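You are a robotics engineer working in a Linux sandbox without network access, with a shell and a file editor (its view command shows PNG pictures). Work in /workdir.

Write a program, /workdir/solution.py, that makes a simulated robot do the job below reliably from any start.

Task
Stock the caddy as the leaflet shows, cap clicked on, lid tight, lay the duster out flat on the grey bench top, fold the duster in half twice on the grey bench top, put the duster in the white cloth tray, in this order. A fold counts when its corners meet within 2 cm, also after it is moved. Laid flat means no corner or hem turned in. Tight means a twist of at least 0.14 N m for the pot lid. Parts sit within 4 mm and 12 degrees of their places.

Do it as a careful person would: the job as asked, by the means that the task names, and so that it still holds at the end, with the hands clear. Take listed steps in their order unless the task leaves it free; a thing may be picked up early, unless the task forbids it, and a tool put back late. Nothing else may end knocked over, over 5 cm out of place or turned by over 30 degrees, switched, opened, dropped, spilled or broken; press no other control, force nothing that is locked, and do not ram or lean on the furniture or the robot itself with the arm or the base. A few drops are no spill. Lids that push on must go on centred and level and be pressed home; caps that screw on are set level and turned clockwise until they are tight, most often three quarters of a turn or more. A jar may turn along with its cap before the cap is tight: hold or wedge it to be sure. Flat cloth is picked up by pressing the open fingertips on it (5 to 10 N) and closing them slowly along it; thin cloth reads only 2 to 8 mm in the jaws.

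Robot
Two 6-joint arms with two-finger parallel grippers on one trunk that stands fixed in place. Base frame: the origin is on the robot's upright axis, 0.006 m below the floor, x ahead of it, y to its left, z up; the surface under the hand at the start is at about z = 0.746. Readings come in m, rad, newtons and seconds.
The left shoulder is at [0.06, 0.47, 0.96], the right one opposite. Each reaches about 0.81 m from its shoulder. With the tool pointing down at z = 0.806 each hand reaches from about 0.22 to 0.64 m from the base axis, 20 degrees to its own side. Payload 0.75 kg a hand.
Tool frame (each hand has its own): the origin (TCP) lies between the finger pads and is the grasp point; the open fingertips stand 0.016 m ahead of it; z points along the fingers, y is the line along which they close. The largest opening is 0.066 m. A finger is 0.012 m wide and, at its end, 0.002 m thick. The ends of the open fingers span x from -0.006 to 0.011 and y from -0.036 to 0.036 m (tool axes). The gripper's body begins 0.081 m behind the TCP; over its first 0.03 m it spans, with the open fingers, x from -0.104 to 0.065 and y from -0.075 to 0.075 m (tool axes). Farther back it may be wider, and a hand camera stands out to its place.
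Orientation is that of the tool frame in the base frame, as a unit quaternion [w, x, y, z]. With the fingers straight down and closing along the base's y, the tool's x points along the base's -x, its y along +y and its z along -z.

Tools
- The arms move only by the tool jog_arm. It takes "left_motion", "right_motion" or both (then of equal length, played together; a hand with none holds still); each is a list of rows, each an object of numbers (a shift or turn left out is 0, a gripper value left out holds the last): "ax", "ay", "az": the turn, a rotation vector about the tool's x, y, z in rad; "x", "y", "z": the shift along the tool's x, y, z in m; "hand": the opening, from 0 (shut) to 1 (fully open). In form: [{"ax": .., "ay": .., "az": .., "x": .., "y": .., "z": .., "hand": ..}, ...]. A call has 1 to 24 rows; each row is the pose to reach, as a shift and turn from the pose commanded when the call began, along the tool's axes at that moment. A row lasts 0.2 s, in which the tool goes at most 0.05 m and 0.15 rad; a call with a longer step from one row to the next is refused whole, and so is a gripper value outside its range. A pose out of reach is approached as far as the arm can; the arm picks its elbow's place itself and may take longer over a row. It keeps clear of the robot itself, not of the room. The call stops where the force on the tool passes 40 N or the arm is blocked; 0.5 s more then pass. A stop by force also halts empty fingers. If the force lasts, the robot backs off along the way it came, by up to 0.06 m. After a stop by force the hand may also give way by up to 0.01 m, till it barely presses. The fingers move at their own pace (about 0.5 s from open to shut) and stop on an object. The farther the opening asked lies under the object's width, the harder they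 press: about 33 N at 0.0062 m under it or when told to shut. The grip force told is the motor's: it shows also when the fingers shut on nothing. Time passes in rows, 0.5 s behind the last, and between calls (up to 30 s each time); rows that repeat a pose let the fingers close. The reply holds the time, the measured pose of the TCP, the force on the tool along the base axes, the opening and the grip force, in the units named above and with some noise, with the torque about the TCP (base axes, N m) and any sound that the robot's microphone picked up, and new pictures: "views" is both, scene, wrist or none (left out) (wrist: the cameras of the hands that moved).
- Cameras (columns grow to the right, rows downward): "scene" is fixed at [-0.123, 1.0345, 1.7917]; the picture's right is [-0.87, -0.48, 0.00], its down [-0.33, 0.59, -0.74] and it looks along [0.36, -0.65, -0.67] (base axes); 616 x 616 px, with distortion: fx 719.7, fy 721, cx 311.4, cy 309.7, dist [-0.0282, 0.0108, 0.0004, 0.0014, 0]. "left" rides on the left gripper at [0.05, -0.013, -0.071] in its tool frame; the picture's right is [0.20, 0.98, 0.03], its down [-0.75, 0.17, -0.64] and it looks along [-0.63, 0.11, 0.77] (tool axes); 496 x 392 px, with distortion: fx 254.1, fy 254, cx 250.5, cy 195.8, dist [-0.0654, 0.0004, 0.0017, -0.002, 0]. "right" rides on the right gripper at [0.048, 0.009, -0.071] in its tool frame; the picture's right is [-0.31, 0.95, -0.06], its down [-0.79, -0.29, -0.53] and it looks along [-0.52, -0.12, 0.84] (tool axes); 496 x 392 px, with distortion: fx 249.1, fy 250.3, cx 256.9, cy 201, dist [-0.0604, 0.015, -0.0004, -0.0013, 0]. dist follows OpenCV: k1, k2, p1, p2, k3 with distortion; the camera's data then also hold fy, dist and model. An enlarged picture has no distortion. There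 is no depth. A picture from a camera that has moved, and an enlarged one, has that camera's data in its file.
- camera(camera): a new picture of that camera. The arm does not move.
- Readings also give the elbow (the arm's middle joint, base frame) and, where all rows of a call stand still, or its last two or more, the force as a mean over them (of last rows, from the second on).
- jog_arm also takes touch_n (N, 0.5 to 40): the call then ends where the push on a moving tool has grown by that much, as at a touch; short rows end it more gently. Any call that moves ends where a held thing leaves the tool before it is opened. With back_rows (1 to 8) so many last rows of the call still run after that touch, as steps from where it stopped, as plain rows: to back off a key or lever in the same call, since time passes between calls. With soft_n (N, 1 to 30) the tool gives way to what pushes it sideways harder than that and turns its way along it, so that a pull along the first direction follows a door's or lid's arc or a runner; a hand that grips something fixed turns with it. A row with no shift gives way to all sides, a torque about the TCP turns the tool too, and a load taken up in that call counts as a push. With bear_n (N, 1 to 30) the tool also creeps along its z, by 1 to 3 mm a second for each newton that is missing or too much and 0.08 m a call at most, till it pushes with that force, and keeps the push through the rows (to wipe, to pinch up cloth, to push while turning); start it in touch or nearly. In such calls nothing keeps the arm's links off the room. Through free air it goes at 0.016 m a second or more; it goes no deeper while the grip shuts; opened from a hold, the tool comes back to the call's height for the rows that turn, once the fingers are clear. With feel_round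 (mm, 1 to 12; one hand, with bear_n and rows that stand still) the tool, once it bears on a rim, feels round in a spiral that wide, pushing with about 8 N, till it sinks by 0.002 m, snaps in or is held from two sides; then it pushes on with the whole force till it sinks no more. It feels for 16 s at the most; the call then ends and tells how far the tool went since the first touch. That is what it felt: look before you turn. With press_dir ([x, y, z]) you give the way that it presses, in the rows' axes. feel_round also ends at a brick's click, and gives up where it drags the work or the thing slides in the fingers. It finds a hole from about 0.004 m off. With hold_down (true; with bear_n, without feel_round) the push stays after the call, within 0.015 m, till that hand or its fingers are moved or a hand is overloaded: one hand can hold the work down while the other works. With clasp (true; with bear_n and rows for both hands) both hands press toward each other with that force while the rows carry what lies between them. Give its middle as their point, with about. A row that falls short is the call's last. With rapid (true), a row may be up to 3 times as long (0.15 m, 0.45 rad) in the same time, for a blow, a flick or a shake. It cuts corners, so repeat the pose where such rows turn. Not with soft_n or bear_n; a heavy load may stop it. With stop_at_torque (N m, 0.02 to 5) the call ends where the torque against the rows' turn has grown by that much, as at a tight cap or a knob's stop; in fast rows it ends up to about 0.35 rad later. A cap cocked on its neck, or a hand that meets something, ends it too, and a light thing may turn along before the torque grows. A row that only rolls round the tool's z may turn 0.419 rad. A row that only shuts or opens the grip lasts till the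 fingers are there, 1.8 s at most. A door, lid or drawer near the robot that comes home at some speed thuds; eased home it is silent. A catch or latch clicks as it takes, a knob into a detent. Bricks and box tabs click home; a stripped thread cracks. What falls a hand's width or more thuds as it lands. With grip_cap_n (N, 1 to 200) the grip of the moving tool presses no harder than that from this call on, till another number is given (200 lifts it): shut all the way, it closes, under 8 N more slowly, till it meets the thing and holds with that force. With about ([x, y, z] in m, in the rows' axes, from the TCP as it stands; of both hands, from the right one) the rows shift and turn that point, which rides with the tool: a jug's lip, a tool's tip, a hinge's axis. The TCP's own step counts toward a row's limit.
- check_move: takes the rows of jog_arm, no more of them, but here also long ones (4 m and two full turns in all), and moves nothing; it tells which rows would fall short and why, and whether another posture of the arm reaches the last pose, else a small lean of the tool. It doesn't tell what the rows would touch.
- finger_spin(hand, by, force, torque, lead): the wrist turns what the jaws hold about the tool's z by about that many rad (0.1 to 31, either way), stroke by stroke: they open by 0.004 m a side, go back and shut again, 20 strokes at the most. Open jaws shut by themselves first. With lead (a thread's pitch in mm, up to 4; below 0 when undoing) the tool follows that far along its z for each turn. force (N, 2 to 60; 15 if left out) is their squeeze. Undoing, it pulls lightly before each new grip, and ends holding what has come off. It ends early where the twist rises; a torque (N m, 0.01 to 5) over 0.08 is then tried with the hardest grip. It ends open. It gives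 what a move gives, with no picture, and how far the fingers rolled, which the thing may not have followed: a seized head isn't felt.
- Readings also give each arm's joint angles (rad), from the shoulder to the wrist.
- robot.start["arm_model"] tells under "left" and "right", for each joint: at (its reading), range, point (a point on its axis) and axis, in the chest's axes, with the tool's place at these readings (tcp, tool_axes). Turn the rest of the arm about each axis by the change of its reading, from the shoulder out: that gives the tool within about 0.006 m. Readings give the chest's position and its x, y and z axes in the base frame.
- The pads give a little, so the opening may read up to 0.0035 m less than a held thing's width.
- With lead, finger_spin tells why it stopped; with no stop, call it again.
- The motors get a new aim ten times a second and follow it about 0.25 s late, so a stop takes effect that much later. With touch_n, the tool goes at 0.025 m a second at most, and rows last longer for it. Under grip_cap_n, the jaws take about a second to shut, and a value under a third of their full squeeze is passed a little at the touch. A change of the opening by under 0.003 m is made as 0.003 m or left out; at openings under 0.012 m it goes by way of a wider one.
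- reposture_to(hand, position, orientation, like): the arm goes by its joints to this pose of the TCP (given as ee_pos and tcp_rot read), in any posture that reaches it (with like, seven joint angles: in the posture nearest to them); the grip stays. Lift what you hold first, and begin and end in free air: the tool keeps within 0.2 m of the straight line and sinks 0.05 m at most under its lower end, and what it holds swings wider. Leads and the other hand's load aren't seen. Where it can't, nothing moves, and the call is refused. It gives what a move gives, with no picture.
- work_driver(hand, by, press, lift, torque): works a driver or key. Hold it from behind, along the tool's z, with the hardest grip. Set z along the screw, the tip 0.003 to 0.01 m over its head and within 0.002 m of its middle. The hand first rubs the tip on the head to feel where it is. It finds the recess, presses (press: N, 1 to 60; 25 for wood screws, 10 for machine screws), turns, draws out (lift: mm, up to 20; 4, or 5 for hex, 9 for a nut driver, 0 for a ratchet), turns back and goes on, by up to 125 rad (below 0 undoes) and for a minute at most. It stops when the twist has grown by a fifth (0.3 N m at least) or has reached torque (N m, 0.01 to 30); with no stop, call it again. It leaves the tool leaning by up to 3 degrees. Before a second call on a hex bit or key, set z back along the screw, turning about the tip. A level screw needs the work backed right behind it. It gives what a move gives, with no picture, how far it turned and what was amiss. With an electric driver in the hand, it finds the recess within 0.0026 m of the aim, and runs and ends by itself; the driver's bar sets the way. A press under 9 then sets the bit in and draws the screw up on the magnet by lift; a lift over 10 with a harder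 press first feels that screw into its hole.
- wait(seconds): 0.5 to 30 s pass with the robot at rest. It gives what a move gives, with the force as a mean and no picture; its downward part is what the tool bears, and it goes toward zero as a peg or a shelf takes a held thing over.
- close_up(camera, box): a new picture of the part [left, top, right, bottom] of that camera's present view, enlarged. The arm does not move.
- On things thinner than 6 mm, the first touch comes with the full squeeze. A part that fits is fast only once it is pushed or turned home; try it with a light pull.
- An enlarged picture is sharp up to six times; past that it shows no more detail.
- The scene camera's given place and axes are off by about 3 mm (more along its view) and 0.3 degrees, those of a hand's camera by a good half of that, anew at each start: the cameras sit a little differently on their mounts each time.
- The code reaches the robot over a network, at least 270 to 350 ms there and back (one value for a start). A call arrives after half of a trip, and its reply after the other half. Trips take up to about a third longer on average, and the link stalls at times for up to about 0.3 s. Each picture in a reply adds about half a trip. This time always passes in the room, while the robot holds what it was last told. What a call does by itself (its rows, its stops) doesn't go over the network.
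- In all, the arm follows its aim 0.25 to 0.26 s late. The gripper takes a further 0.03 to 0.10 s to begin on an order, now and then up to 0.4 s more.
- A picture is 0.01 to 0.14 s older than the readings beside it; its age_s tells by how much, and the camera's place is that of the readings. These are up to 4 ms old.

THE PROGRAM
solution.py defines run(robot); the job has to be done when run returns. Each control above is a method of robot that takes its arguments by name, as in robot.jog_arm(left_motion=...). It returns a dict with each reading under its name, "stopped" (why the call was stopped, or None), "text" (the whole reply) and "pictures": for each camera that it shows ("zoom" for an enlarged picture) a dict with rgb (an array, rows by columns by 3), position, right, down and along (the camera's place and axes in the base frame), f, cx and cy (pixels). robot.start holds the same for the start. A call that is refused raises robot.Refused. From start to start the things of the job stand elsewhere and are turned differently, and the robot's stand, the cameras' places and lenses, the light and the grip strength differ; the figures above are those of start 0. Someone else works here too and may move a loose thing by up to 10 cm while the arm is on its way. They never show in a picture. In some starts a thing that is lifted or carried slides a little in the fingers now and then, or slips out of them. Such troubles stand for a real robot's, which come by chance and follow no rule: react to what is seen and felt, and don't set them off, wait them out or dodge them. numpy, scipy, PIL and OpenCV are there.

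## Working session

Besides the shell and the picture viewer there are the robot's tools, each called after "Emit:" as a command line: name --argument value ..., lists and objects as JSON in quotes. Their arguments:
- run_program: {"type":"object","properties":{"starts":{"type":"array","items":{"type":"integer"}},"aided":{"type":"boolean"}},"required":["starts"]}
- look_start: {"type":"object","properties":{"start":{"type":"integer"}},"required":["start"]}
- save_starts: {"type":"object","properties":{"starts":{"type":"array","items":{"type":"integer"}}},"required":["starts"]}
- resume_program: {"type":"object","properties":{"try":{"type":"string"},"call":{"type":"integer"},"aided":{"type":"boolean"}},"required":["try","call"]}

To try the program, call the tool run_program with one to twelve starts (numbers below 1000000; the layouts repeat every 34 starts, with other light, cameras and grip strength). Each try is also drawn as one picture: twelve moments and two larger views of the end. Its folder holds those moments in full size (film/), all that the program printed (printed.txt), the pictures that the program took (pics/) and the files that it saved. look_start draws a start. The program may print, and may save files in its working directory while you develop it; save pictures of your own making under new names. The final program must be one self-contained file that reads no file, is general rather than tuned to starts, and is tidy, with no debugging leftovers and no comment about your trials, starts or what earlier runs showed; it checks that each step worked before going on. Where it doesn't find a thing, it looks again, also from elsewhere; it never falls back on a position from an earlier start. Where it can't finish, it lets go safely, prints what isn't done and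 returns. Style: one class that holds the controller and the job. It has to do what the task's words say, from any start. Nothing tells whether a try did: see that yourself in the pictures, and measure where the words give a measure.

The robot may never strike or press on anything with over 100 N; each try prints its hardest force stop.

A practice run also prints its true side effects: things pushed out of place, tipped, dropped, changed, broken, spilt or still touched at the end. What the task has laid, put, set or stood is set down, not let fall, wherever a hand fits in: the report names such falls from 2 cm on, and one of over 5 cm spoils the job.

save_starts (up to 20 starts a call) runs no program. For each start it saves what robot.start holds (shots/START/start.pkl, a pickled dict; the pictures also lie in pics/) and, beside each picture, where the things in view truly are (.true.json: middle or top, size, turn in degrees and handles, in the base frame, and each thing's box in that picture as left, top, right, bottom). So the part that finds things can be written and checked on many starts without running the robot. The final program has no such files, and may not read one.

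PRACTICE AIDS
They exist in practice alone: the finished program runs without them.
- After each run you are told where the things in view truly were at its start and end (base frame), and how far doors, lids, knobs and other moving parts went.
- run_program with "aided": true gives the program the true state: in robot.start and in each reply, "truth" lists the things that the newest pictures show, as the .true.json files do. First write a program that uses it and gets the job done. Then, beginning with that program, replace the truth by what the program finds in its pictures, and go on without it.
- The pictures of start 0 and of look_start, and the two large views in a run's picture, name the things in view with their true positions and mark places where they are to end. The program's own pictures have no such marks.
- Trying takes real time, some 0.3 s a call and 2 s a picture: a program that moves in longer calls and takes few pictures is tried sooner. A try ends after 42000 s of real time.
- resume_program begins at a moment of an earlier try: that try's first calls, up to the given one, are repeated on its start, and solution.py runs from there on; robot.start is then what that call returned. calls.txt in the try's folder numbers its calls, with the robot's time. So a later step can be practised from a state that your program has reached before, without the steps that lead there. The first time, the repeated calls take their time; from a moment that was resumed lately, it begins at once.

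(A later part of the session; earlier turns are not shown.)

```bash
cd /workdir; export PYTHONPATH=$PYTHONPATH:.; python tmp/seq.py '133_*'; python tmp/seq.py '129_*'; python tmp/gap.py '133_*'
```

```text
133_start136 >421:30/271 p>430:53/213 p>439:61/181 lS>463:97/39 rLf>488:100/1* >539:52/267 sw>549:52/267 >599:26/442 >604:26/442 >614:27/441 >627:26/441
133_start138 >489:27/269 p>498:42/257 p>507:49/269 nL>534:83/98 lSf>563:100/-1* p>572:98/15 p>581:91/63 fSf>612:100/-0* rLf>648:99/18 fLf>678:99/12 lSf>714:99/17 nSf>743:98/49 lLf>779:96/49 nLf>809:93/93 nLf>839:93/116 fSf>870:93/67 nLf>900:97/59 nLf>930:96/83 p>939:96/77 fLf>970:97/56 nLf>1004:97/52 nLf>1033:95/49 fLf>1069:97/39 nLf>1099:98/61 fLf>1129:97/44 nLf>1158:100/46 nLf>1197:98/43 nLf>1232:98/41 X>1238:98/41 X>1244:98/41 X>1250:98/41 X>1256:98/41 X>1262:98/41 X>1268:98/41 X>1274:98/41 X>1280:98/41 X>1286:98/41 X>1292:98/41 X>1298:98/41
133_start139 >428:30/276 p>437:49/212 p>446:65/195 nS>473:83/75 fLf>497:85/106 nLf>523:99/28 nLf>553:99/25 nLf>583:98/25 fLf>613:98/32 nLf>643:100/24 nLf>673:99/11 >733:51/270 sw>743:51/270 >793:25/436 >798:25/436 >808:26/436 >821:26/437
133_start140 >373:36/249 p>382:50/196 p>391:63/188 nS>418:84/66 fLf>444:91/62 nLf>471:97/13 fLf>501:99/9* >552:50/260 sw>562:50/261 >613:26/435 >618:26/435 >628:26/433 >641:26/434
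133_start141 >445:32/256 p>454:46/232 p>463:61/228 nS>484:70/129 lSf>507:84/73 rLf>540:99/8* >591:51/268 sw>601:51/268 >652:26/442 >657:26/442 >667:26/442 >680:26/443
133_start142 >485:24/310 p>494:43/198 p>503:53/158 p>512:65/177 nL>538:98/12 >589:51/268 sw>599:51/269 >649:25/436 >654:25/436 >664:26/437 >677:27/433
133_start143 >407:31/239 p>416:71/125 p>425:79/118 lS>454:98/30 lLf>489:85/77 nSf>526:90/69 fLf>561:98/16 >627:51/269 sw>637:50/270 >688:26/440 >693:26/440 >703:26/439 >716:26/439
133_start144 
133_start146 
133_start147 >437:30/281 p>446:58/185 p>455:66/186 nL>481:87/81 nLf>505:97/25 fLf>537:99/9* rSf>572:99/41 rLf>607:98/32 fLf>638:98/17 >697:51/270 sw>708:50/270 >758:26/439 >763:26/439 >773:26/439 >786:26/439
133_start167 >452:30/284 p>461:53/183 p>470:60/184 nS>501:86/57 nLf>530:98/8* >583:50/267 sw>593:51/267 sw>603:51/268 >661:26/440 >666:26/440 >675:26/440 >684:26/439 >697:26/438
133_start189 >510:29/268 p>519:42/261 p>528:58/195 nL>555:94/25 fLf>579:98/9* >630:51/267 sw>640:51/267 >701:26/442 >706:26/442 >715:26/443 >728:25/442
129_start126 >407:28/275 p>416:47/191 p>425:61/175 nL>453:91/92 fLf>477:99/9* >528:51/264 sw>538:51/266 >587:26/437 >593:26/437 >603:26/440 >616:26/440
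129_start127 >399:29/255 p>408:49/231 p>417:60/230 nS>445:84/112 nLf>469:90/93 lS>498:99/3* lLf>523:99/8* >578:51/267 sw>588:50/267 >637:25/443 >643:25/443 >653:26/443 >666:26/441
129_start128 
129_start129 >390:27/258 p>399:45/231 p>408:52/224 p>417:64/238 nL>448:87/88 p>457:83/118 lSf>482:95/70 lL>512:99/6* >596:51/265 sw>606:50/265 >657:25/438 >663:25/438 >673:26/439 >686:26/440
129_start130 >395:28/278 p>404:38/230 p>413:55/243 nL>440:86/125 p>449:89/101 fLf>474:95/31 nL>502:100/4* >553:51/268 sw>563:51/269 >613:26/436 >619:26/436 >629:27/436 >642:26/435
129_start131 >406:27/276 p>415:55/216 p>424:61/216 nL>461:98/7* fLf>490:98/5* >567:51/266 sw>577:51/266 >635:27/438 >641:27/438 >651:27/438 >664:27/436
129_start132 >404:32/275 p>413:51/201 p>422:59/126 nS>449:74/141 nLf>473:91/57 fL>497:99/8* >583:51/268 sw>593:51/269 >642:26/440 >648:26/440 >658:27/438 >671:26/439
129_start133 
129_start134 >502:30/287 p>514:41/222 p>523:52/224 nS>554:84/88 nLf>578:93/55 fL>608:98/39 nLf>637:100/13 nL>660:99/11 >721:51/265 sw>731:51/267 >780:27/427 >786:27/427 >796:27/428 >809:27/433
129_start135 >444:32/304 p>453:46/225 p>462:58/222 nL>489:85/97 nLf>514:97/26 fL>545:98/7* >596:50/266 sw>606:49/267 >656:26/442 >662:26/442 >672:26/443 >685:26/440
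129_start137 >397:29/275 p>406:47/217 p>415:52/191 p>424:60/200 nL>455:85/93 fSf>479:75/116 nS>503:77/137 p>512:85/107 p>521:85/105 nLf>545:87/112 fS>576:78/130 nLf>599:86/113 nL>628:86/122 nLf>652:88/124 rS>680:80/150 nSf>708:98/66 lL>732:95/68 rSf>761:88/73 lL>791:97/64 rSf>819:98/67 lL>848:97/66 rSf>876:98/65 lL>911:95/67 rSf>940:99/60 nS>968:94/119 nSf>1000:98/14 lL>1029:93/87 rSf>1058:88/67 rL>1088:91/58
129_start155 >433:29/269 p>442:51/254 p>451:65/178 nL>478:95/25 fLf>508:98/4* >582:51/263 sw>592:51/263 >652:26/443 >658:26/443 >668:26/443 >681:24/442
133_start136 f1 539 [363 140 360 140 d5] far 0,-8 near 3,0 max 8
     sw 549 [363 140 360 141 d5] far 0,-6 near 3,0 max 7
     f2 599 [178 145 182 146 d5] 1,-5 0,0 3,2 z[1 2 5 9] max 11 11 10 T13
133_start139 f1 733 [363 141 358 138 d8] far 0,-2 near 2,0 max 6
     sw 743 [361 143 358 138 d9] far 0,-2 near 0,0 max 5
     f2 793 [174 145 180 147 d5] 0,0 7,-2 5,-7 z[ 1  2  8 20] max 21 21 18 T20
133_start140 f1 552 [361 138 358 132 d6] far 3,-8 near 5,4 max 13
     sw 562 [358 138 358 134 d7] far 4,-7 near 4,5 max 12
     f2 613 [179 144 178 146 d9] 5,-7 -9,7 -2,-1 z[ 0  6  5 10] max 21 21 22 T20
133_start141 f1 591 [362 141 357 139 d5] far 2,-3 near 3,0 max 4
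     sw 601 [363 142 356 139 d5] far 2,-2 near 4,0 max 5
     f2 652 [177 144 180 148 d7] 1,-1 -2,1 4,-3 z[ 0  1  4 12] max 13 13 11 T15
133_start142 f1 589 [361 140 357 138 d8] far 0,-3 near 4,5 max 13
     sw 599 [363 141 361 137 d8] far -1,-2 near 3,5 max 12
     f2 649 [180 143 180 146 d7] -1,0 0,-7 4,-12 z[ 1  3  9 13] max 18 18 16 T16
133_start143 f1 627 [364 141 358 137 d8] far -2,-8 near 2,-1 max 9
     sw 637 [363 143 351 136 d7] far -2,-8 near 0,-1 max 9
     f2 688 [181 150 175 145 d10] -2,-5 0,5 6,0 z[1 3 4 6] max 11 11 12 T11
133_start147 f1 697 [362 136 357 140 d6] far 2,-5 near 1,0 max 5
     sw 708 [359 138 356 140 d6] far -2,4 near -2,0 max 5
     f2 758 [179 144 178 145 d6] -2,3 2,0 0,1 z[ 5  5 12 12] max 9 9 9 T10
133_start167 f1 583 [358 140 359 135 d6] far -1,-5 near 4,-1 max 5
     f1 593 [355 138 351 139 d5] far -2,-4 near 4,1 max 5
     sw 603 [359 139 356 138 d5] far -2,-5 near 3,1 max 6
     f2 661 [177 143 176 147 d11] -2,-1 0,4 3,1 z[1 3 6 6] max 8 8 8 9 T11
133_start189 f1 630 [363 139 359 141 d5] far -4,1 near 0,-6 max 7
     sw 640 [357 141 365 143 d7] far -5,2 near 0,-5 max 6
     f2 701 [175 149 187 145 d14] -8,3 0,-1 -1,1 z[ 2  2  6 15] max 15 15 13 T18
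f1 9 mean [ 0.1 -4.8  3.2  0.5] sd [2.7 3.2 1.7 3.2]
sw 9 mean [-0.9 -3.2  1.8  0.9] sd [2.7 4.3 2.5 3.1]
f2 9 mean [-1.  -1.8 -0.1  0.8  2.6 -2. ] sd [3.6 3.8 4.  4.2 3.1 4.7]
```

```bash
cd /workdir; export PYTHONPATH=$PYTHONPATH:.; cat > tmp/z3.py <<'E'
MARKS=('133_start138/state_563','133_start147/state_537')
def experiment(j):
    for k in range(7):
        rim=j.see_duster();j.note('SQUARE',j.lies_square(rim,0))
        box=rim_box(rim);sides=np.roll(box,-1,0)-box
        way=sides[length(sides).argmax()]
        frame=j.frame_of(rim,way*np.sign(way[0]))
        if k%2==0:
            goal=j.site@pose(about_z(np.sign(frame[:3,0]@j.site[:3,1])*np.pi/2),0)
        else:
            frame=j.frame_of(rim,EY*(-1)**(k//2))
            goal=j.site@pose(about_z(0.15*(-1)**(k//2)),0.02*EX)
        j.note('TURN',frame[:2,3],bearing(frame[:,0]),goal[:2,3],bearing(goal[:,0]))
        try: j.swivel(rim,frame,goal)
        except RuntimeError as e: j.note('ERR',e)
    j.see_duster()
E
python build.py tmp/z3.py
```

```text
UNKNOWN in_tool
unused: {'work'} set()
```

Emit:
resume_program --try "133_start138" --call 563 --aided true

```text
start 138: the program ran to its end; ended at 1187 s after 73 calls; force stops 0; side effects: none; picture: runs/134_start138/film.png
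truly, at the start (base frame, m): care caddy middle [0.539, 0.125, 0.749], turned 73.0 degrees; spray can middle [0.279, 0.244, 0.785], turned -31.0 degrees; grease pot middle [0.565, 0.261, 0.76], turned -95.0 degrees; oil bottle middle [0.491, 0.307, 0.784], turned -130.0 degrees; wire brush middle [0.338, -0.409, 0.748], turned -113.0 degrees; brass rod middle [0.312, -0.421, 0.752], turned -119.0 degrees; polishing stone middle [0.273, -0.429, 0.748], turned 64.0 degrees; can cap middle [0.334, 0.07, 0.747], turned -27.0 degrees; pot lid middle [0.303, -0.064, 0.74], turned -66.0 degrees; duster middle [0.46, -0.123, 0.753], its own corners [[0.376, -0.062, 0.735], [0.371, -0.173, 0.736], [0.54, -0.131, 0.735], [0.522, -0.009, 0.74]], 27% lying open; white cloth tray top [0.553, -0.366, 0.738], turned -108.0 degrees; tool rest middle [0.3, -0.386, 0.74], turned -116.0 degrees; cloth tray middle [0.553, -0.366, 0.746], turned -108.0 degrees
truly, at the end (base frame, m): care caddy middle [0.597, 0.322, 0.749], turned 62.0 degrees; spray can middle [0.552, 0.273, 0.791], turned -38.0 degrees; grease pot middle [0.609, 0.383, 0.767], turned 96.0 degrees; oil bottle middle [0.58, 0.326, 0.791], turned 149.0 degrees; wire brush middle [0.594, 0.252, 0.797], turned 62.0 degrees; brass rod middle [0.636, 0.3, 0.77], turned 36.0 degrees; polishing stone middle [0.65, 0.357, 0.791], turned 61.0 degrees; can cap middle [0.552, 0.273, 0.835], turned -35.0 degrees; pot lid middle [0.609, 0.383, 0.791], turned 36.0 degrees; duster middle [0.406, -0.022, 0.736], its own corners [[0.297, 0.172, 0.738], [0.252, -0.177, 0.738], [0.514, -0.217, 0.735], [0.563, 0.134, 0.735]], 98% lying open; grey bench top top [0.556, -0.123, 0.734], turned -91.0 degrees; white cloth tray top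 [0.553, -0.366, 0.738], turned -108.0 degrees; cloth tray middle [0.553, -0.366, 0.746], turned -108.0 degrees; tool rest middle [0.3, -0.386, 0.74], turned -116.0 degrees
```

```bash
cd /workdir; export PYTHONPATH=$PYTHONPATH:.; cut -c1-200 runs/134_start138/notes.txt | grep -v 'aim '; python tmp/show.py 4 400 runs/134_start138/fit_*_cloth.jpg
```

```text
STATE (np.float64(0.001774165738677459), -1799137746.361343, '/workdir/runs/133_start138/state_563_seen.pkl')
[566 1037.4] cloth area 1.01 sides [355. 274. 358. 277.] dent 4 | (1.0, 8) [[214, -117, 4], [567, -151, 5], [596, 120, 1], [241, 156, 2]] 
[566 1037.4] SQUARE True
[566 1037.4] TURN [ 0.41 -0.  ] -0.0874 [ 0.41 -0.02] -1.5708
[566 1037.4] SWIVEL 1.0 0.11
[576 1058.0] cloth area 1.001 sides [353. 272. 358. 275.] dent 4 | (0.99, 8) [[265, 156, 4], [274, -198, 3], [545, -195, 1], [539, 161, 2]] 
[576 1058.0] SQUARE True
[576 1058.0] TURN [ 0.41 -0.02] 1.6019 [ 0.43 -0.02] 0.15
[576 1058.0] SWIVEL 1.0 0.11
[576 1058.0]    go 0.12 4 0.0198 0.024
[583 1074.7]    go 0.12 0 0.0058 0.0339
[586 1080.5] cloth area 1.001 sides [355. 273. 358. 272.] dent 4 | (0.99, 9) [[579, 149, 4], [234, 70, 3], [293, -196, 1], [638, -115, 2]] 
[586 1080.5] SQUARE True
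[586 1080.5] TURN [ 0.44 -0.02] 0.2364 [ 0.41 -0.02] 1.5708
[586 1080.5] SWIVEL 1.0 0.11
[586 1080.5]    go 0.0 4 0.0103 0.0332
[596 1101.1] cloth area 0.998 sides [349. 276. 358. 273.] dent 6 | (0.99, 9) [[288, 171, 4], [255, -178, 4], [525, -209, 1], [557, 147, 1]] 
[596 1101.1] SQUARE True
[596 1101.1] TURN [ 0.41 -0.02] -1.6516 [ 0.43 -0.02] -0.15
[596 1101.1] SWIVEL 1.0 0.11
[596 1101.1]    go 0.12 0 0.0141 0.0257
[603 1117.6]    go 0.0 4 0.0251 0.0351
[606 1122.7] cloth area 0.985 sides [350. 274. 354. 272.] dent 7 | (0.98, 10) [[233, -113, 4], [576, -190, 4], [640, 70, 1], [292, 148, 1]] 
[606 1122.7] SQUARE True
[606 1122.7] TURN [ 0.44 -0.02] -0.2038 [ 0.41 -0.02] -1.5708
[606 1122.7] SWIVEL 1.0 0.11
[616 1142.5] cloth area 1.0 sides [353. 273. 357. 275.] dent 5 | (0.99, 9) [[269, 155, 4], [277, -198, 4], [546, -198, 1], [542, 159, 1]] 
[616 1142.5] SQUARE True
[616 1142.5] TURN [ 0.41 -0.02] 1.5995 [ 0.43 -0.02] 0.15
[616 1142.5] SWIVEL 1.0 0.11
[616 1142.5]    go 0.0 4 0.0202 0.0235
[617 1147.5] RESYNC left [ -1.04  41.74 -69.55  -8.43  35.42 -13.48]
[623 1159.0]    go 0.12 0 0.0043 0.0317
[626 1164.9] cloth area 1.003 sides [355. 273. 359. 274.] dent 4 | (0.99, 8) [[582, 149, 4], [236, 79, 4], [287, -187, 1], [635, -117, 2]] 
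[626 1164.9] SQUARE True
[626 1164.9] TURN [ 0.44 -0.02] 0.2099 [ 0.41 -0.02] 1.5708
[626 1164.9] SWIVEL 1.0 0.11
[626 1164.9]    go 0.0 4 0.009 0.0327
[636 1185.9] cloth area 0.991 sides [348. 274. 355. 275.] dent 6 | (0.98, 10) [[300, 175, 4], [252, -173, 4], [514, -215, 1], [565, 136, 1]] 
```

View /workdir/tmp/o.png

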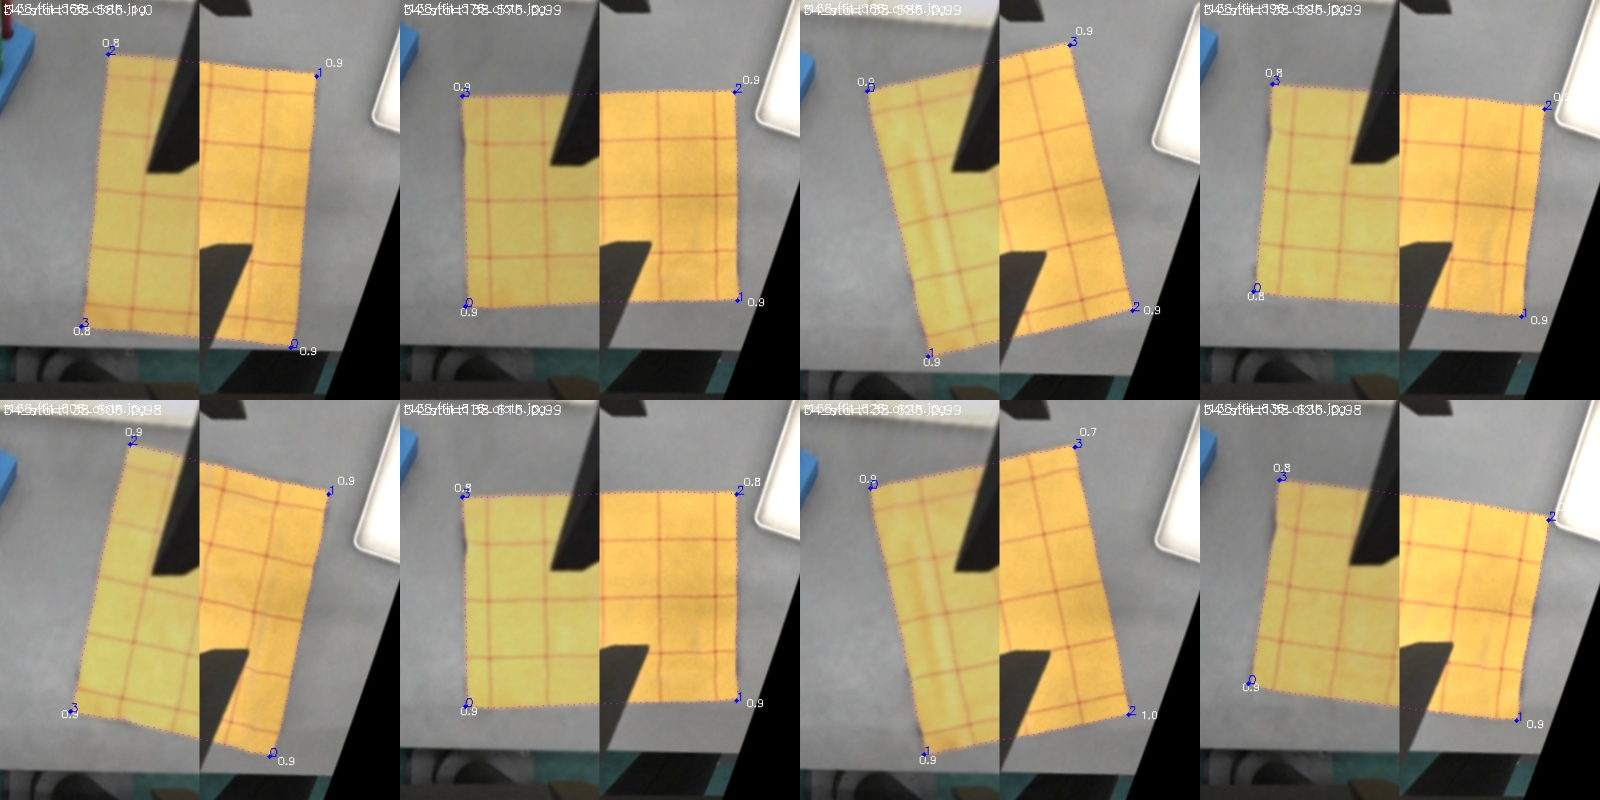

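```bash
cd /workdir; export PYTHONPATH=$PYTHONPATH:.; cp -r src src_bak_134; python - <<'E'
from dev.ed import *
f='70_cloth.py'
sub(f,'''    def hems(self, rim, widths):
        """Pairs of corners that may end a hem of one of some widths, the likeliest first.''','''    def hems(self, rim):
        """Pairs of corners that may end a hem, the likeliest first.''',1)
sub(f,'vain = max(self.pulls - (1 if self.hangs else 3), 0) * (len(widths) > 1)','vain, widths = max(self.pulls - (1 if self.hangs else 3), 0), DUSTER_SIZE[:2]',1)
sub(f,'min(0.08 * self.hangs, 0.6) * (len(widths) > 1)))','min(0.08 * self.hangs, 0.6)))',1)
sub(f,'def reach_hem(self, rim, widths):','def reach_hem(self, rim):',1)
sub(f,'self.hems(rim, widths)','self.hems(rim)',1)
sub(f,'def spread(self, rim, widths):','def spread(self, rim):',1)
sub(f,'self.reach_hem(rim, widths)','self.reach_hem(rim)',1)
sub(f,'self.spread(rim, DUSTER_SIZE[:2])','self.spread(rim)',1)
sub(f,'''            elif folds:
                frame = self.frame_of(rim, self.place["duster"][:3, 0])
                self.swivel(rim, frame, self.folding_place(frame[:3, 3]))
            else:
                self.spread(rim, DUSTER_SIZE[1:2])
''','''            else:
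                self.swivel(rim)
''',1)
sub(f,'''        """The place nearest to a start where the once folded duster lies end on and leaves both hands room."""
        size, options = np.array([DUSTER_SIZE[1], DUSTER_SIZE[0] / 2, 0]), []
        for x, y, yaw in itertools.product(np.arange(0.405, 0.52, 0.015), np.arange(-7, 8) * 0.025, np.arange(-3, 4) * 0.15):
''','''        """The place nearest to a start where the duster lies ready for its next fold and leaves both hands room."""
        size, options = np.array([DUSTER_SIZE[self.folds], DUSTER_SIZE[1 - self.folds] / (1 + self.folds), 0]), []
        for x, y, yaw in itertools.product(np.arange(0.385 + 0.02 * self.folds, 0.52, 0.015),
                                           np.arange(-7, 8) * 0.0125 * (1 + self.folds), np.arange(-3, 4) * 0.15):
''',1)
sub(f,'"there is no room for the second fold"','"there is no room for the next fold"',1)
sub(f,'''    def swivel(self, rim, frame, goal):
        """Slide and turn the folded duster with both hands, so that a frame on it comes as far toward a goal as they allow."""
''','''    def swivel(self, rim):
        """Slide and turn the duster with both hands, as far toward the place for its next fold as they allow."""
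        frame = self.frame_of(rim, self.place["duster"][:3, 0] if self.folds else max(np.diff(rim_box(rim), axis=0), key=length))
        goal = self.folding_place(frame[:3, 3])
        if not self.folds:
            goal = goal @ pose(about_z(np.copysign(np.pi / 2, frame[:3, 0] @ goal[:3, 1])), 0)
''',1)
E
python build.py -; cat dev/util.py; ls runs/1[23]*/state_*_site.pkl | wc -l; python tmp/gap.py '12[0-9]_*' | grep 'f2'
```

```text
UNKNOWN in_tool
unused: {'work'} set()
import sys,glob,json,pickle;sys.path[:0]=['/workdir/dev','/workdir/tmp']
from lib import *
from mont import mont
def views(run):
    """call number -> (view loader, log entry)"""
    run=sorted(glob.glob(f'/workdir/runs/{run}*'),key=len)[0];log=pickle.load(open(run+'/log.pkl','rb'))
    fs=sorted(glob.glob(run+'/pics/*.png'),key=lambda f:int(f.split('/')[-1].split('_')[0]));ls=[l for l in log if l['control'] in('camera','close_up')]
    fs=fs[len(fs)-len(ls):]
    return {l['n']:(f,l) for f,l in zip(fs,ls)}
def load(e):
    f,l=e;p=json.load(open(f[:-3]+'json'));p['rgb']=cv2.imread(f)[...,::-1];return make_view(p,l['frame'],l['grey'])
def state(run,name=''):
    run=sorted(glob.glob(f'/workdir/runs/{run}*'),key=len)[0];f=sorted(glob.glob(f'{run}/state_*{name}.pkl'),key=lambda f:int(f.split('state_')[1].split('_')[0]))[-1]
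    j=Dev.__new__(Dev);j.__dict__.update(pickle.load(open(f,'rb')));j.note=print;return j
def bgr(im): return (im*150).clip(0,255).astype(np.uint8)[...,::-1].copy()
def topdown(v,c,half=.25,cell=.001): return bgr(sample(v['image'],project(v,level_grid(np.array(c),half,cell)[::-1,::-1].transpose(1,0,2))))
40
     f2 632 [185 144 172 143 d6] 4,0 -2,2 6,-4 z[1 2 5 6] max 11
     f2 839 [178 147 179 147 d12] 5,-9 -2,-2 15,-16 z[1 2 8 6] max 24 24 25 26 T20
     f2 612 [179 144 176 143 d6] 0,-4 0,0 -1,0 z[ 1  2  3 13] max 12 12 11 T17
     f2 561 [179 144 177 147 d6] -3,-3 -3,-4 0,-5 z[1 3 7 9] max 10 10 9 T9
     f2 630 [177 144 173 143 d6] -4,-2 -1,-2 0,-2 z[ 1  2  3 17] max 16 16 12 T13
     f2 800 [174 140 175 145 d5] -2,-4 0,-12 0,-11 z[ 1  3  8 11] max 16 16 14 T14
     f2 613 [179 146 181 144 d6] 0,-7 -10,-1 -6,-5 z[ 1  3  8 10] max 13 13 13 T13 T13
     f2 738 [179 143 179 149 d8] -2,0 4,3 9,0 z[ 1  2  1 14] max 16 16 15 14 T22
     f2 734 [177 141 183 146 d9] 7,-9 -1,-5 1,-6 z[ 1  3  8 17] max 17 17 16 T22
     f2 617 [176 150 172 151 d11] -2,-2 -6,-1 6,-9 z[1 2 7 3] max 16 16 16 18 T7
     f2 738 [173 147 175 143 d8] 0,0 3,2 8,-7 z[1 3 6 8] max 13 13 11 T13
     f2 597 [181 146 180 145 d5] 0,-8 -7,-1 -6,-3 z[0 2 5 9] max 12 12 12 T17 T17
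     f2 587 [183 147 184 147 d8] 5,-14 3,1 6,1 z[ 4  1 13 16] max 22 22 14 T19
     f2 637 [175 148 181 147 d7] -1,1 0,0 0,1 z[ 2  4  5 10] max 8 8 10 T16
     f2 657 [182 144 175 146 d8] -5,1 4,-6 0,0 z[1 3 8 9] max 14 14 12 T17
     f2 613 [180 148 179 146 d8] 2,-1 -4,3 1,0 z[ 0  1 11 11] max 13 13 13 T17
     f2 635 [176 149 184 153 d12] 4,-3 0,6 6,5 z[ 4  4  9 11] max 12 12 13 T19
     f2 642 [174 146 179 147 d13] -1,-4 4,4 10,-2 z[ 1  2  2 14] max 17 17 14 T14
     f2 780 [177 145 182 151 d9] 0,-4 -10,7 -9,-6 z[ 1  3 15 20] max 22 22 21 T30
     f2 656 [182 146 177 147 d5] 4,1 0,0 2,0 z[ 1  2  5 12] max 11 11 10 T15
     f2 652 [174 150 181 150 d7] 0,1 -2,1 1,1 z[ 1  2  3 13] max 12 12 11 T14
f2 21 mean [ 0.3 -3.6 -1.6 -0.1  2.5 -3.6] sd [3.6 4.2 4.6 4.6 5.8 5.2]
```

```bash
cd /workdir; export PYTHONPATH=$PYTHONPATH:.; cat tmp/gap.py; for r in runs/12[0-9]_* runs/133_*; do grep -B1 'in tray' $r/notes.txt 2>/dev/null | grep ' cloth ' | tail -1 | sed "s|^|$(basename $r) |" | cut -c1-230; done
```

```text
"""gap.py RUNGLOB: own corners relative to the lowest one in the cloth's frame: u = along long side (outward at the far end), v = outward across the open side"""
import sys,glob,re,numpy as np,itertools
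rows={}
for g in sys.argv[1:]:
  for r in sorted(glob.glob('runs/'+g)):
    seq=[]
    for l in open(r+'/notes.txt'):
        if ' cloth area' in l and '[[' in l:
            c=np.array(eval(re.search(r'\[\[.*\]\]',l)[0]),float);o=float(re.search(r'\| \(([\d.]+)',l)[1]);n=l[1:].split()[0]
            s=re.search(r'sides \[(.*?)\] dent (\d+)',l);seq.append((n,o,c,' '.join(s[1].replace('.','').split())+' d'+s[2]))
        if ' LAY ' in l: seq=[]
        if 'tow ' in l and 'towed' not in l: seq.append('tow')
    out=[];order=None;towed=False;last=None
    for e in seq:
        if e=='tow': towed=True;continue
        n,o,c,s=e;D=lambda a,b:np.linalg.norm(c[a]-c[b])
        if D(0,3)<60 and D(1,2)<60 and D(0,1)>300:
            lo=(0,1) if c[0,2]+c[1,2]<c[2,2]+c[3,2] else (3,2);hi=(3,2) if lo==(0,1) else (0,1)
            d=c[lo[1]]-c[lo[0]];k=int(d[0]>0) if abs(d[0])>abs(d[1]) else int(d[1]<0)
            order=[lo[k],hi[k],hi[1-k],lo[1-k]];u=c[order[0]]-c[order[3]];u=u[:2]/np.linalg.norm(u[:2]);R=np.array([u,[-u[1],u[0]]])
            f=np.r_[R@(c[order[1]]-c[order[0]])[:2],R@(c[order[2]]-c[order[3]])[:2]];tag='f1' if abs(u[0])<.7 else 'sw'
            out.append(f'{tag} {n} [{s}] far %d,%d near %d,%d'%tuple(f)+' max %d'%max(D(0,3),D(1,2)));rows.setdefault(tag,{})[r]=f;last=None
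        elif order and max(D(a,b) for a,b in itertools.combinations(range(4),2))<70:
            p=c[order];m=max(D(a,b) for a,b in itertools.combinations(range(4),2))
            if last is None:
                f=((p[1:]-p[0])[:,:2]@R.T).ravel();rows.setdefault('f2',{})[r]=f
                out.append(f'f2 {n} [{s}] '+'%d,%d %d,%d %d,%d'%tuple(f)+f' z{p[:,2].astype(int)} max {m:.0f}');last=1
            else: out[-1]+=f' {"T" if towed else ""}{m:.0f}'
    if out: print(r[5:],'\n     '.join(out))
for k,v in rows.items():
    v=np.array(list(v.values()));print(k,len(v),'mean',v.mean(0).round(1),'sd',v.std(0).round(1))
125_start86 [876 1556.7] cloth area 0.247 sides [165. 143. 178. 140.] dent 8 | (0.26, 28) [[563, -316, 9], [572, -306, 6], [566, -309, 5], [573, -299, 12]] ('GAP', [19, 6, 13, 14, 8, 9])
126_start103 [642 1241.5] cloth area 0.247 sides [176. 136. 174. 140.] dent 4 | (0.27, 23) [[491, -286, 6], [495, -289, 6], [493, -289, 5], [484, -295, 17]] ('GAP', [15, 2, 5, 16, 3, 16])
126_start111 [591 1152.4] cloth area 0.246 sides [174. 137. 176. 138.] dent 5 | (0.26, 27) [[586, -308, 10], [584, -310, 7], [580, -308, 5], [581, -313, 13]] ('GAP', [7, 4, 4, 9, 7, 7])
126_start113 [659 1220.7] cloth area 0.25 sides [178. 137. 177. 138.] dent 6 | (0.27, 23) [[479, -330, 7], [477, -333, 7], [476, -330, 5], [470, -334, 16]] ('GAP', [13, 3, 3, 13, 3, 11])
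128_start114 [829 1588.0] cloth area 0.244 sides [176. 134. 171. 141.] dent 6 | (0.26, 21) [[514, -272, 12], [508, -272, 7], [506, -271, 5], [509, -276, 18]] ('GAP', [8, 3, 7, 14, 10, 11])
128_start117 [650 1177.6] cloth area 0.246 sides [175. 137. 172. 140.] dent 7 | (0.27, 24) [[631, -312, 9], [636, -312, 7], [633, -308, 5], [624, -315, 12]] ('GAP', [8, 5, 5, 13, 6, 13])
128_start118 [775 1474.6] cloth area 0.251 sides [188. 137. 169. 138.] dent 8 | (0.26, 25) [[609, -193, 8], [603, -202, 7], [601, -203, 6], [601, -208, 22]] ('GAP', [22, 2, 10, 16, 12, 16])
128_start120 [763 1406.2] cloth area 0.249 sides [176. 140. 172. 139.] dent 7 | (0.26, 25) [[569, -283, 5], [568, -294, 20], [572, -285, 12], [577, -278, 7]] ('GAP', [9, 12, 18, 9, 7, 22])
128_start122 [654 1200.1] cloth area 0.248 sides [168. 141. 175. 140.] dent 6 | (0.25, 28) [[429, -209, 9], [431, -206, 6], [430, -205, 5], [434, -204, 10]] ('GAP', [7, 1, 4, 6, 5, 5])
128_start123 [767 1479.8] cloth area 0.25 sides [179. 140. 177. 135.] dent 4 | (0.26, 28) [[494, -340, 8], [499, -346, 6], [499, -347, 5], [505, -345, 14]] ('GAP', [13, 1, 8, 11, 9, 10])
128_start125 [634 1220.6] cloth area 0.255 sides [177. 147. 166. 144.] dent 5 | (0.25, 36) [[634, -320, 9], [639, -316, 6], [631, -315, 4], [636, -328, 13]] ('GAP', [9, 8, 7, 16, 7, 14])
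129_start126 [616 1145.7] cloth area 0.252 sides [179. 138. 175. 140.] dent 6 | (0.26, 22) [[592, -230, 7], [598, -232, 6], [591, -236, 5], [586, -243, 15]] ('GAP', [16, 8, 6, 13, 6, 18])
129_start127 [666 1262.7] cloth area 0.252 sides [175. 140. 178. 139.] dent 4 | (0.26, 23) [[613, -327, 5], [606, -337, 12], [613, -323, 8], [613, -327, 7]] ('GAP', [2, 16, 14, 4, 5, 13])
129_start129 [686 1319.5] cloth area 0.254 sides [181. 140. 175. 142.] dent 15 | (0.26, 26) [[553, -268, 5], [550, -276, 10], [558, -261, 12], [552, -272, 6]] ('GAP', [4, 17, 9, 13, 11, 6])
129_start130 [642 1194.6] cloth area 0.248 sides [176. 137. 174. 139.] dent 5 | (0.26, 24) [[561, -293, 15], [566, -291, 5], [564, -293, 4], [557, -298, 17]] ('GAP', [6, 3, 11, 15, 11, 16])
129_start131 [664 1263.3] cloth area 0.256 sides [176. 135. 178. 147.] dent 7 | (0.27, 24) [[540, -468, 13], [550, -472, 8], [546, -474, 7], [534, -473, 18]] ('GAP', [9, 4, 11, 16, 10, 18])
129_start132 [671 1347.7] cloth area 0.251 sides [177. 138. 177. 138.] dent 4 | (0.26, 29) [[630, -307, 7], [633, -317, 6], [629, -314, 5], [625, -316, 17]] ('GAP', [14, 5, 10, 12, 7, 13])
129_start134 [809 1503.7] cloth area 0.255 sides [177. 135. 176. 147.] dent 6 | (0.27, 30) [[593, -375, 12], [608, -378, 6], [604, -377, 5], [594, -388, 30]] ('GAP', [22, 4, 16, 29, 13, 29])
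129_start135 [685 1316.5] cloth area 0.246 sides [179. 132. 175. 139.] dent 4 | (0.26, 25) [[548, -257, 7], [545, -257, 6], [543, -261, 5], [542, -266, 18]] ('GAP', [15, 4, 3, 13, 6, 15])
129_start155 [681 1323.5] cloth area 0.231 sides [164. 139. 160. 138.] dent 9 | (0.24, 33) [[533, -405, 8], [534, -406, 6], [534, -408, 5], [528, -418, 9]] ('GAP', [13, 2, 2, 12, 4, 13])
133_start136 [627 1245.1] cloth area 0.254 sides [181. 139. 175. 139.] dent 4 | (0.26, 22) [[626, -254, 10], [632, -256, 6], [626, -257, 5], [623, -263, 13]] ('GAP', [9, 6, 7, 10, 5, 13])
133_start139 [821 1576.9] cloth area 0.246 sides [180. 136. 172. 135.] dent 5 | (0.26, 23) [[609, -271, 12], [607, -275, 6], [606, -276, 5], [610, -284, 23]] ('GAP', [17, 1, 7, 20, 9, 19])
133_start140 [641 1203.8] cloth area 0.244 sides [175. 136. 170. 140.] dent 10 | (0.26, 27) [[544, -275, 8], [562, -266, 7], [554, -269, 4], [550, -277, 11]] ('GAP', [7, 9, 20, 11, 12, 16])
133_start141 [680 1262.9] cloth area 0.252 sides [176. 137. 178. 140.] dent 6 | (0.26, 23) [[552, -278, 7], [557, -277, 5], [554, -279, 4], [548, -287, 12]] ('GAP', [11, 3, 5, 12, 3, 15])
133_start142 [677 1316.9] cloth area 0.251 sides [180. 135. 174. 142.] dent 7 | (0.27, 24) [[601, -355, 13], [592, -355, 7], [590, -356, 5], [593, -364, 19]] ('GAP', [13, 3, 10, 16, 13, 15])
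133_start143 [716 1440.0] cloth area 0.25 sides [178. 138. 168. 145.] dent 6 | (0.26, 26) [[573, -399, 5], [570, -395, 10], [567, -395, 8], [577, -400, 7]] ('GAP', [4, 3, 7, 11, 7, 9])
133_start147 [786 1542.6] cloth area 0.246 sides [176. 137. 174. 138.] dent 3 | (0.26, 26) [[473, -327, 8], [471, -332, 14], [474, -324, 15], [477, -327, 8]] ('GAP', [4, 8, 8, 8, 7, 9])
133_start167 [697 1360.6] cloth area 0.239 sides [176. 134. 170. 136.] dent 4 | (0.26, 28) [[556, -176, 13], [557, -180, 7], [556, -178, 5], [551, -184, 13]] ('GAP', [9, 3, 7, 11, 8, 9])
133_start189 [728 1363.6] cloth area 0.249 sides [172. 139. 177. 139.] dent 4 | (0.25, 29) [[530, -407, 10], [523, -412, 6], [528, -405, 6], [529, -409, 23]] ('GAP', [13, 8, 9, 17, 4, 18])
```

```bash
cd /workdir; export PYTHONPATH=$PYTHONPATH:.; cat > tmp/t1.py <<'E'
from dev.util import *
import time
for f in sorted(glob.glob('runs/1[23]*/state_*_site.pkl'))[-28:]:
    run=f.split('/')[1];j=state(run,'site');j.note=lambda *a:0;j.folds=0;t=time.time()
    j.__dict__.setdefault('refuted',[])
    try:
        g=j.folding_place(j.site[:3,3])
    except RuntimeError as e: print(run,e);continue
    ring=g[:3,3]+0.223*heading(np.arange(60)*np.pi/30)+.003*UP
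    print(run,j.site[:2,3],round(bearing(j.site[:,0]),2),g[:2,3],round(bearing(g[:,0]),2),{n:round(1e3*distance_to(n,j.place[n],ring).min()) for n in ('tray','rest','caddy','leaflet') if n in j.place},round(1e3*j.bench_margin(ring).min()),round(time.time()-t,1))
E
python tmp/t1.py
```

```text
128_start116 [ 0.42 -0.05] 0.0 [0.42 0.  ] 0.0 {'tray': 60, 'rest': 113, 'caddy': 56, 'leaflet': 32} -66 0.4
128_start117 [ 0.47 -0.04] 0.1 [0.45 0.  ] 0.0 {'tray': 107, 'rest': 120, 'caddy': 74, 'leaflet': 54} -60 0.4
128_start118 [0.46 0.01] 0.0 [0.45 0.  ] 0.0 {'tray': 11, 'rest': 99, 'caddy': 104, 'leaflet': 63} -51 0.4
128_start119 [0.42 0.01] 0.0 [0.39 0.  ] 0.0 {'tray': 65, 'rest': 155, 'caddy': 153, 'leaflet': 85} -55 0.4
128_start120 [0.44 0.02] -0.1 [0.43 0.08] -0.15 {'tray': 121, 'rest': 57, 'caddy': -9, 'leaflet': 84} -84 0.5
128_start122 [0.42 0.08] 0.0 [0.43 0.08] -0.15 {'tray': 3, 'rest': 109, 'caddy': 97, 'leaflet': 29} -43 1.3
128_start123 [0.42 0.01] 0.0 [0.4  0.04] 0.0 {'tray': 118, 'rest': 25, 'caddy': 57, 'leaflet': 55} -51 0.5
128_start125 [ 0.44 -0.02] 0.1 [0.43 0.  ] 0.0 {'tray': 106, 'rest': 56, 'caddy': 97, 'leaflet': 41} -47 0.4
129_start126 [ 0.42 -0.02] 0.0 [ 0.42 -0.01] 0.0 {'tray': 20, 'rest': 95, 'caddy': 91, 'leaflet': 3} -74 0.4
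129_start127 [ 0.44 -0.07] 0.2 [ 0.42 -0.06] 0.15 {'tray': 64, 'rest': 108, 'caddy': 114, 'leaflet': 80} -55 0.4
129_start129 [0.42 0.02] 0.0 [0.42 0.03] 0.0 {'tray': 46, 'rest': 52, 'caddy': 100, 'leaflet': 33} -60 0.4
129_start130 [ 0.42 -0.04] 0.0 [ 0.4  -0.01] 0.0 {'tray': 46, 'rest': 70, 'caddy': 91, 'leaflet': 12} -73 0.4
129_start131 [ 0.42 -0.1 ] -0.1 [ 0.42 -0.08] 0.15 {'tray': 134, 'rest': 30, 'caddy': 36, 'leaflet': 55} -33 1.8
129_start132 [ 0.46 -0.08] 0.0 [ 0.43 -0.09] 0.0 {'tray': 39, 'rest': 58, 'caddy': 104, 'leaflet': 96} -75 0.6
129_start134 [ 0.44 -0.05] 0.1 [ 0.45 -0.05] 0.3 {'tray': 87, 'rest': 36, 'caddy': 48, 'leaflet': 9} -38 1.2
129_start135 [0.42 0.01] 0.0 [0.4 0. ] 0.0 {'tray': 41, 'rest': 112, 'caddy': 141, 'leaflet': 45} -46 0.4
129_start137 [0.42 0.04] 0.0 [0.4  0.06] 0.0 {'tray': 129, 'rest': 47, 'caddy': 14, 'leaflet': 26} -70 0.6
129_start155 [ 0.46 -0.02] 0.1 [0.43 0.  ] 0.0 {'tray': 61, 'rest': 81, 'caddy': 118, 'leaflet': 50} -52 0.4
133_start136 [ 0.44 -0.05] 0.1 [ 0.42 -0.04] 0.0 {'tray': 50, 'rest': 71, 'caddy': 100, 'leaflet': 30} -57 0.5
133_start138 [ 0.41 -0.02] 0.0 [0.39 0.  ] 0.0 {'tray': 28, 'rest': 120, 'caddy': 68, 'leaflet': 44} -58 0.4
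133_start139 [ 0.42 -0.05] 0.0 [0.4 0. ] 0.0 {'tray': 81, 'rest': 112, 'caddy': 89, 'leaflet': 35} -55 0.4
133_start140 [ 0.44 -0.01] -0.1 [0.4 0. ] 0.0 {'tray': 35, 'rest': 78, 'caddy': 127, 'leaflet': 45} -63 0.4
133_start141 [ 0.42 -0.02] 0.0 [0.42 0.  ] 0.0 {'tray': 35, 'rest': 128, 'caddy': 41, 'leaflet': 31} -51 0.4
133_start142 [ 0.46 -0.02] 0.0 [ 0.43 -0.03] 0.0 {'tray': 98, 'rest': 55, 'caddy': 118, 'leaflet': 40} -61 0.5
133_start143 [ 0.44 -0.08] 0.1 [0.42 0.  ] 0.0 {'tray': 141, 'rest': 138, 'caddy': 33, 'leaflet': 42} -69 0.4
133_start147 [0.41 0.05] 0.0 [0.42 0.09] 0.0 {'tray': 140, 'rest': 50, 'caddy': 20, 'leaflet': -4} -54 0.8
133_start167 [0.44 0.1 ] -0.1 [0.46 0.09] -0.15 {'tray': 14, 'rest': 27, 'caddy': 117, 'leaflet': 0} -10 0.7
133_start189 [ 0.46 -0.08] 0.2 [0.42 0.  ] 0.0 {'tray': 142, 'rest': 176, 'caddy': 46, 'leaflet': 58} -62 0.4
```

```bash
cd /workdir; export PYTHONPATH=$PYTHONPATH:.; python - <<'E'
from dev.ed import *
sub('70_cloth.py','options.append((5 * min(room, 0.03) - 3 * reach - length(frame[:3, 3] - start) - 0.1 * abs(yaw), frame))',
 'cost = (0.8 + 2.2 * self.folds) * reach + length(frame[:3, 3] - start) + 0.1 * abs(yaw)\n                options.append((5 * min(room, 0.03) - cost, frame))',1)
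E
python build.py -; bash tmp/f.sh runs/129_start134 660 812 190 | grep -v ' go \|near\|aim '; ls runs/129_start134/film runs/129_start134/pics | tail -40
```

```text
UNKNOWN in_tool
unused: {'work'} set()

848_right.json
848_right.png
856_left.json
856_left.png
857_right.json
857_right.png
859_right.json
859_right.png
864_zoom.json
864_zoom.png
870_right.json
870_right.png
872_zoom.json
872_zoom.png
884_scene.json
884_scene.png
885_zoom.json
885_zoom.png
886_zoom.json
886_zoom.png
887_zoom.json
887_zoom.png
888_zoom.json
888_zoom.png
889_zoom.json
889_zoom.png
891_zoom.json
891_zoom.png
900_scene.json
900_scene.png
901_zoom.json
901_zoom.png
902_zoom.json
902_zoom.png
903_zoom.json
903_zoom.png
904_zoom.json
904_zoom.png
905_zoom.json
905_zoom.pngawk: fatal: cannot open file `/workdir/runs/runs/129_start134/notes.txt' for reading: No such file or directory
```

```bash
cd /workdir; export PYTHONPATH=$PYTHONPATH:.; bash tmp/f.sh 129_start134 660 812 190 | grep -v ' go \|near\|aim \|covered'; ls runs/129_start134/pics | awk -F_ '$1>765 && $1<815' | grep png | tr '\n' ' '
```

```text
[660 1209.3] cloth area 1.003 sides [356. 278. 359. 270.] dent 11 | (0.99, 13) [[282, 108, 2], [319, -242, 4], [589, -220, 2], [547, 129, 1]] 
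[671 1230.9] ruck left 0.099 0.0025 0.0094 [[288, 107, 2], [340, -239, 5], [584, -221, 2], [542, 128, 1]]
[678 1241.7] slid left 0.023 [[279, 101, 5], [340, -239, 5], [584, -221, 2], [542, 128, 1]]
[682 1248.7] layers left 0.0019
[687 1259.2] ruck right 0.0965 0.002 0.0038 [[277, 97, 11], [324, -239, 4], [585, -221, 2], [542, 128, 1]]
[697 1283.0] ruck right 0.095 0.0019 0.0059 [[277, 97, 11], [323, -239, 4], [582, -223, 2], [544, 127, 1]]
[704 1293.8] slid right 0.025 [[277, 97, 11], [310, -233, 13], [582, -223, 2], [544, 127, 1]]
[708 1300.8] layers right 0.0019
[708 1300.8] GRIP left 0.0019 0.023 [[24, 4, -10]]
[708 1300.8] GRIP right 0.0019 0.025 [[20, 9, -16]]
[713 1306.1] cloth track left 1.8878 [522.06 124.03] [12. -8.] [[370, 101, 149], [402, -225, 151], [553, -226, 2], [516, 121, 1]]
[713 1306.1] cloth track right 2.1465 [ 552.94 -225.84] [ 4. -1.] [[370, 101, 149], [402, -225, 151], [553, -226, 2], [516, 121, 1]]
[715 1311.8] SNAP down [[515, 114, 14], [546, -224, 21], [558, -228, 2], [512, 122, 1]] [0.0019, 0.0019] [9, 9]
[715 1311.8] steeper [[0, 0, 0, 0, 0, 0, 0, 0, 0, 0, 0, 0, 0], [0, 0, 0, 0, 0, 0, 0, 0, 0, 0, 0, 0, 0]]
[721 1326.2] cloth area 0.51 sides [361. 139. 360. 138.] dent 7 | (0.51, 15) [[523, 121, 10], [552, -227, 3], [558, -229, 1], [514, 125, 1]] ('GAP', [13, 6, 349, 356, 351, 354])
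[721 1326.2] folding place 0.15 [ 0.47 -0.05] 0.15
[721 1326.2] SWIVEL 1.0 0.11
[731 1348.6] cloth area 0.513 sides [357. 138. 360. 141.] dent 6 | (0.51, 15) [[292, -10, 10], [636, 33, 3], [637, 38, 1], [289, -18, 1]] ('GAP', [12, 5, 346, 352, 348, 350])
[741 1368.7] ruck left 0.106 0.0024 0.008 [[301, -12, 11], [630, 38, 3], [631, 44, 1], [298, -21, 1]]
[748 1379.8] slid left 0.024 [[297, -20, 21], [630, 38, 3], [631, 44, 1], [294, -25, 1]]
[752 1386.8] layers left 0.0026
[756 1396.1] ruck right 0.101 0.0013 0.0129 [[294, -22, 21], [630, 38, 3], [631, 44, 1], [292, -27, 10]]
[763 1407.0] slid right 0.016 [[294, -22, 21], [630, 38, 3], [631, 44, 1], [292, -27, 10]]
[767 1414.0] layers right 0.0026
[767 1414.0] GRIP left 0.0026 0.024 [[13, -2, -14], [15, 2, -3]]
[767 1414.0] GRIP right 0.0026 0.016 []
[772 1420.1] cloth track left 2.0739 [580.6 35.31] [1. 5.] [[389, -5, 182], [581, 25, 3], [583, 31, 1], [387, -20, 185]]
[772 1420.1] cloth track right 2.1587 [ 608.73 -105.79] [10. 4.] [[389, -5, 182], [581, 25, 3], [583, 31, 1], [387, -20, 185]]
[774 1427.3] SNAP down [[568, 21, 34], [583, 25, 3], [584, 30, 1], [579, 7, 29]] [0.0024, 0.0024] [17, 13]
[774 1427.3] steeper [[0, 0, 0, 0, 0, 0, 0, 0, 0, 0, 0, 0, 0], [0, 0, 0, 0, 0, 0, 0, 0, 0, 0, 0, 0, 0]]
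[780 1441.2] cloth area 0.271 sides [177. 145. 182. 151.] dent 9 | (0.27, 22) [[575, 34, 15], [587, 23, 3], [587, 28, 1], [579, 20, 20]] ('GAP', [15, 5, 20, 22, 19, 19])
[783 1446.3] tray 0.5418 ('vs truth', [-4.1, -1.6, -0.5], -112.0, 0) 68.0303
[786 1452.3] cloth area 0.275 sides [176. 147. 182. 153.] dent 10 | (0.27, 22) [[575, 34, 15], [587, 23, 3], [587, 28, 1], [579, 20, 20]] ('GAP', [15, 5, 20, 22, 19, 19])
[796 1474.4] cloth area 0.265 sides [179. 141. 182. 146.] dent 9 | (0.27, 23) [[344, -72, 12], [353, -56, 3], [349, -58, 1], [356, -65, 20]] ('GAP', [16, 4, 20, 21, 18, 19])
[796 1474.4] tow -0.0211 [array([ 0.47, -0.15]), array([ 0.58, -0.28]), array([ 0.69, -0.41]), array([ 0.59, -0.55])] lean 0.28
[802 1487.8] pinch right 0.048 3.0 0.0083 [ 3.7 2.4 -2.5] [-0.56 0.41 1.71] [ 470.9 -150.39] lean 0.2969
[803 1487.8] SNAP gripped [[337, -66, 12], [346, -50, 3], [342, -52, 1], [347, -59, 19]] [0.0656, 0.0083] [317, 6]
[809 1503.7] cloth area 0.255 sides [177. 135. 176. 147.] dent 6 | (0.27, 30) [[593, -375, 12], [608, -378, 6], [604, -377, 5], [594, -388, 30]] ('GAP', [22, 4, 16, 29, 13, 29])
[809 1503.7] in tray -0.0165
[811 1512.6] track [0.37] True [ 0.08 -0.56 -0. ] ('vs truth', [0.8, -1.3, -0.0], -75.0, 0)

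769_zoom.png 770_left.png 771_right.png 773_zoom.png 779_left.png 780_right.png 782_left.png 783_right.png 789_left.png 790_right.png 792_left.png 793_right.png 800_left.png 805_left.png 807_left.png 
```

```bash
cd /workdir; export PYTHONPATH=$PYTHONPATH:.; cat > tmp/t2.py <<'E'
from dev.util import *
ims=[]
for run,items in (('129_start134',[(774,[579,15,20]),(779,[579,20,15]),(780,[579,20,15]),(803,[347,-59,15]),(809,[594,-385,20])]),):
    V_=views(run);j=state(run,'folded')
    for n,p in items:
        if n not in V_: print('no',n);continue
        v=load(V_[n]);P=np.array(p)/1000+j.level*UP;c=project(v,P[None])[0];r=length(project(v,(P+0.06*v['axes'][:,0] if 'axes' in v else P+0.06*EY)[None])[0]-c)
        im=bgr(v['image']);M=np.array([[200/r,0,200-200/r*c[0]],[0,200/r,200-200/r*c[1]]]);ims.append(cv2.warpAffine(im,M,(400,400),flags=cv2.INTER_CUBIC))
cv2.imwrite('tmp/o.png',np.hstack(ims))
E
python tmp/t2.py
```

```text
(no output)
```

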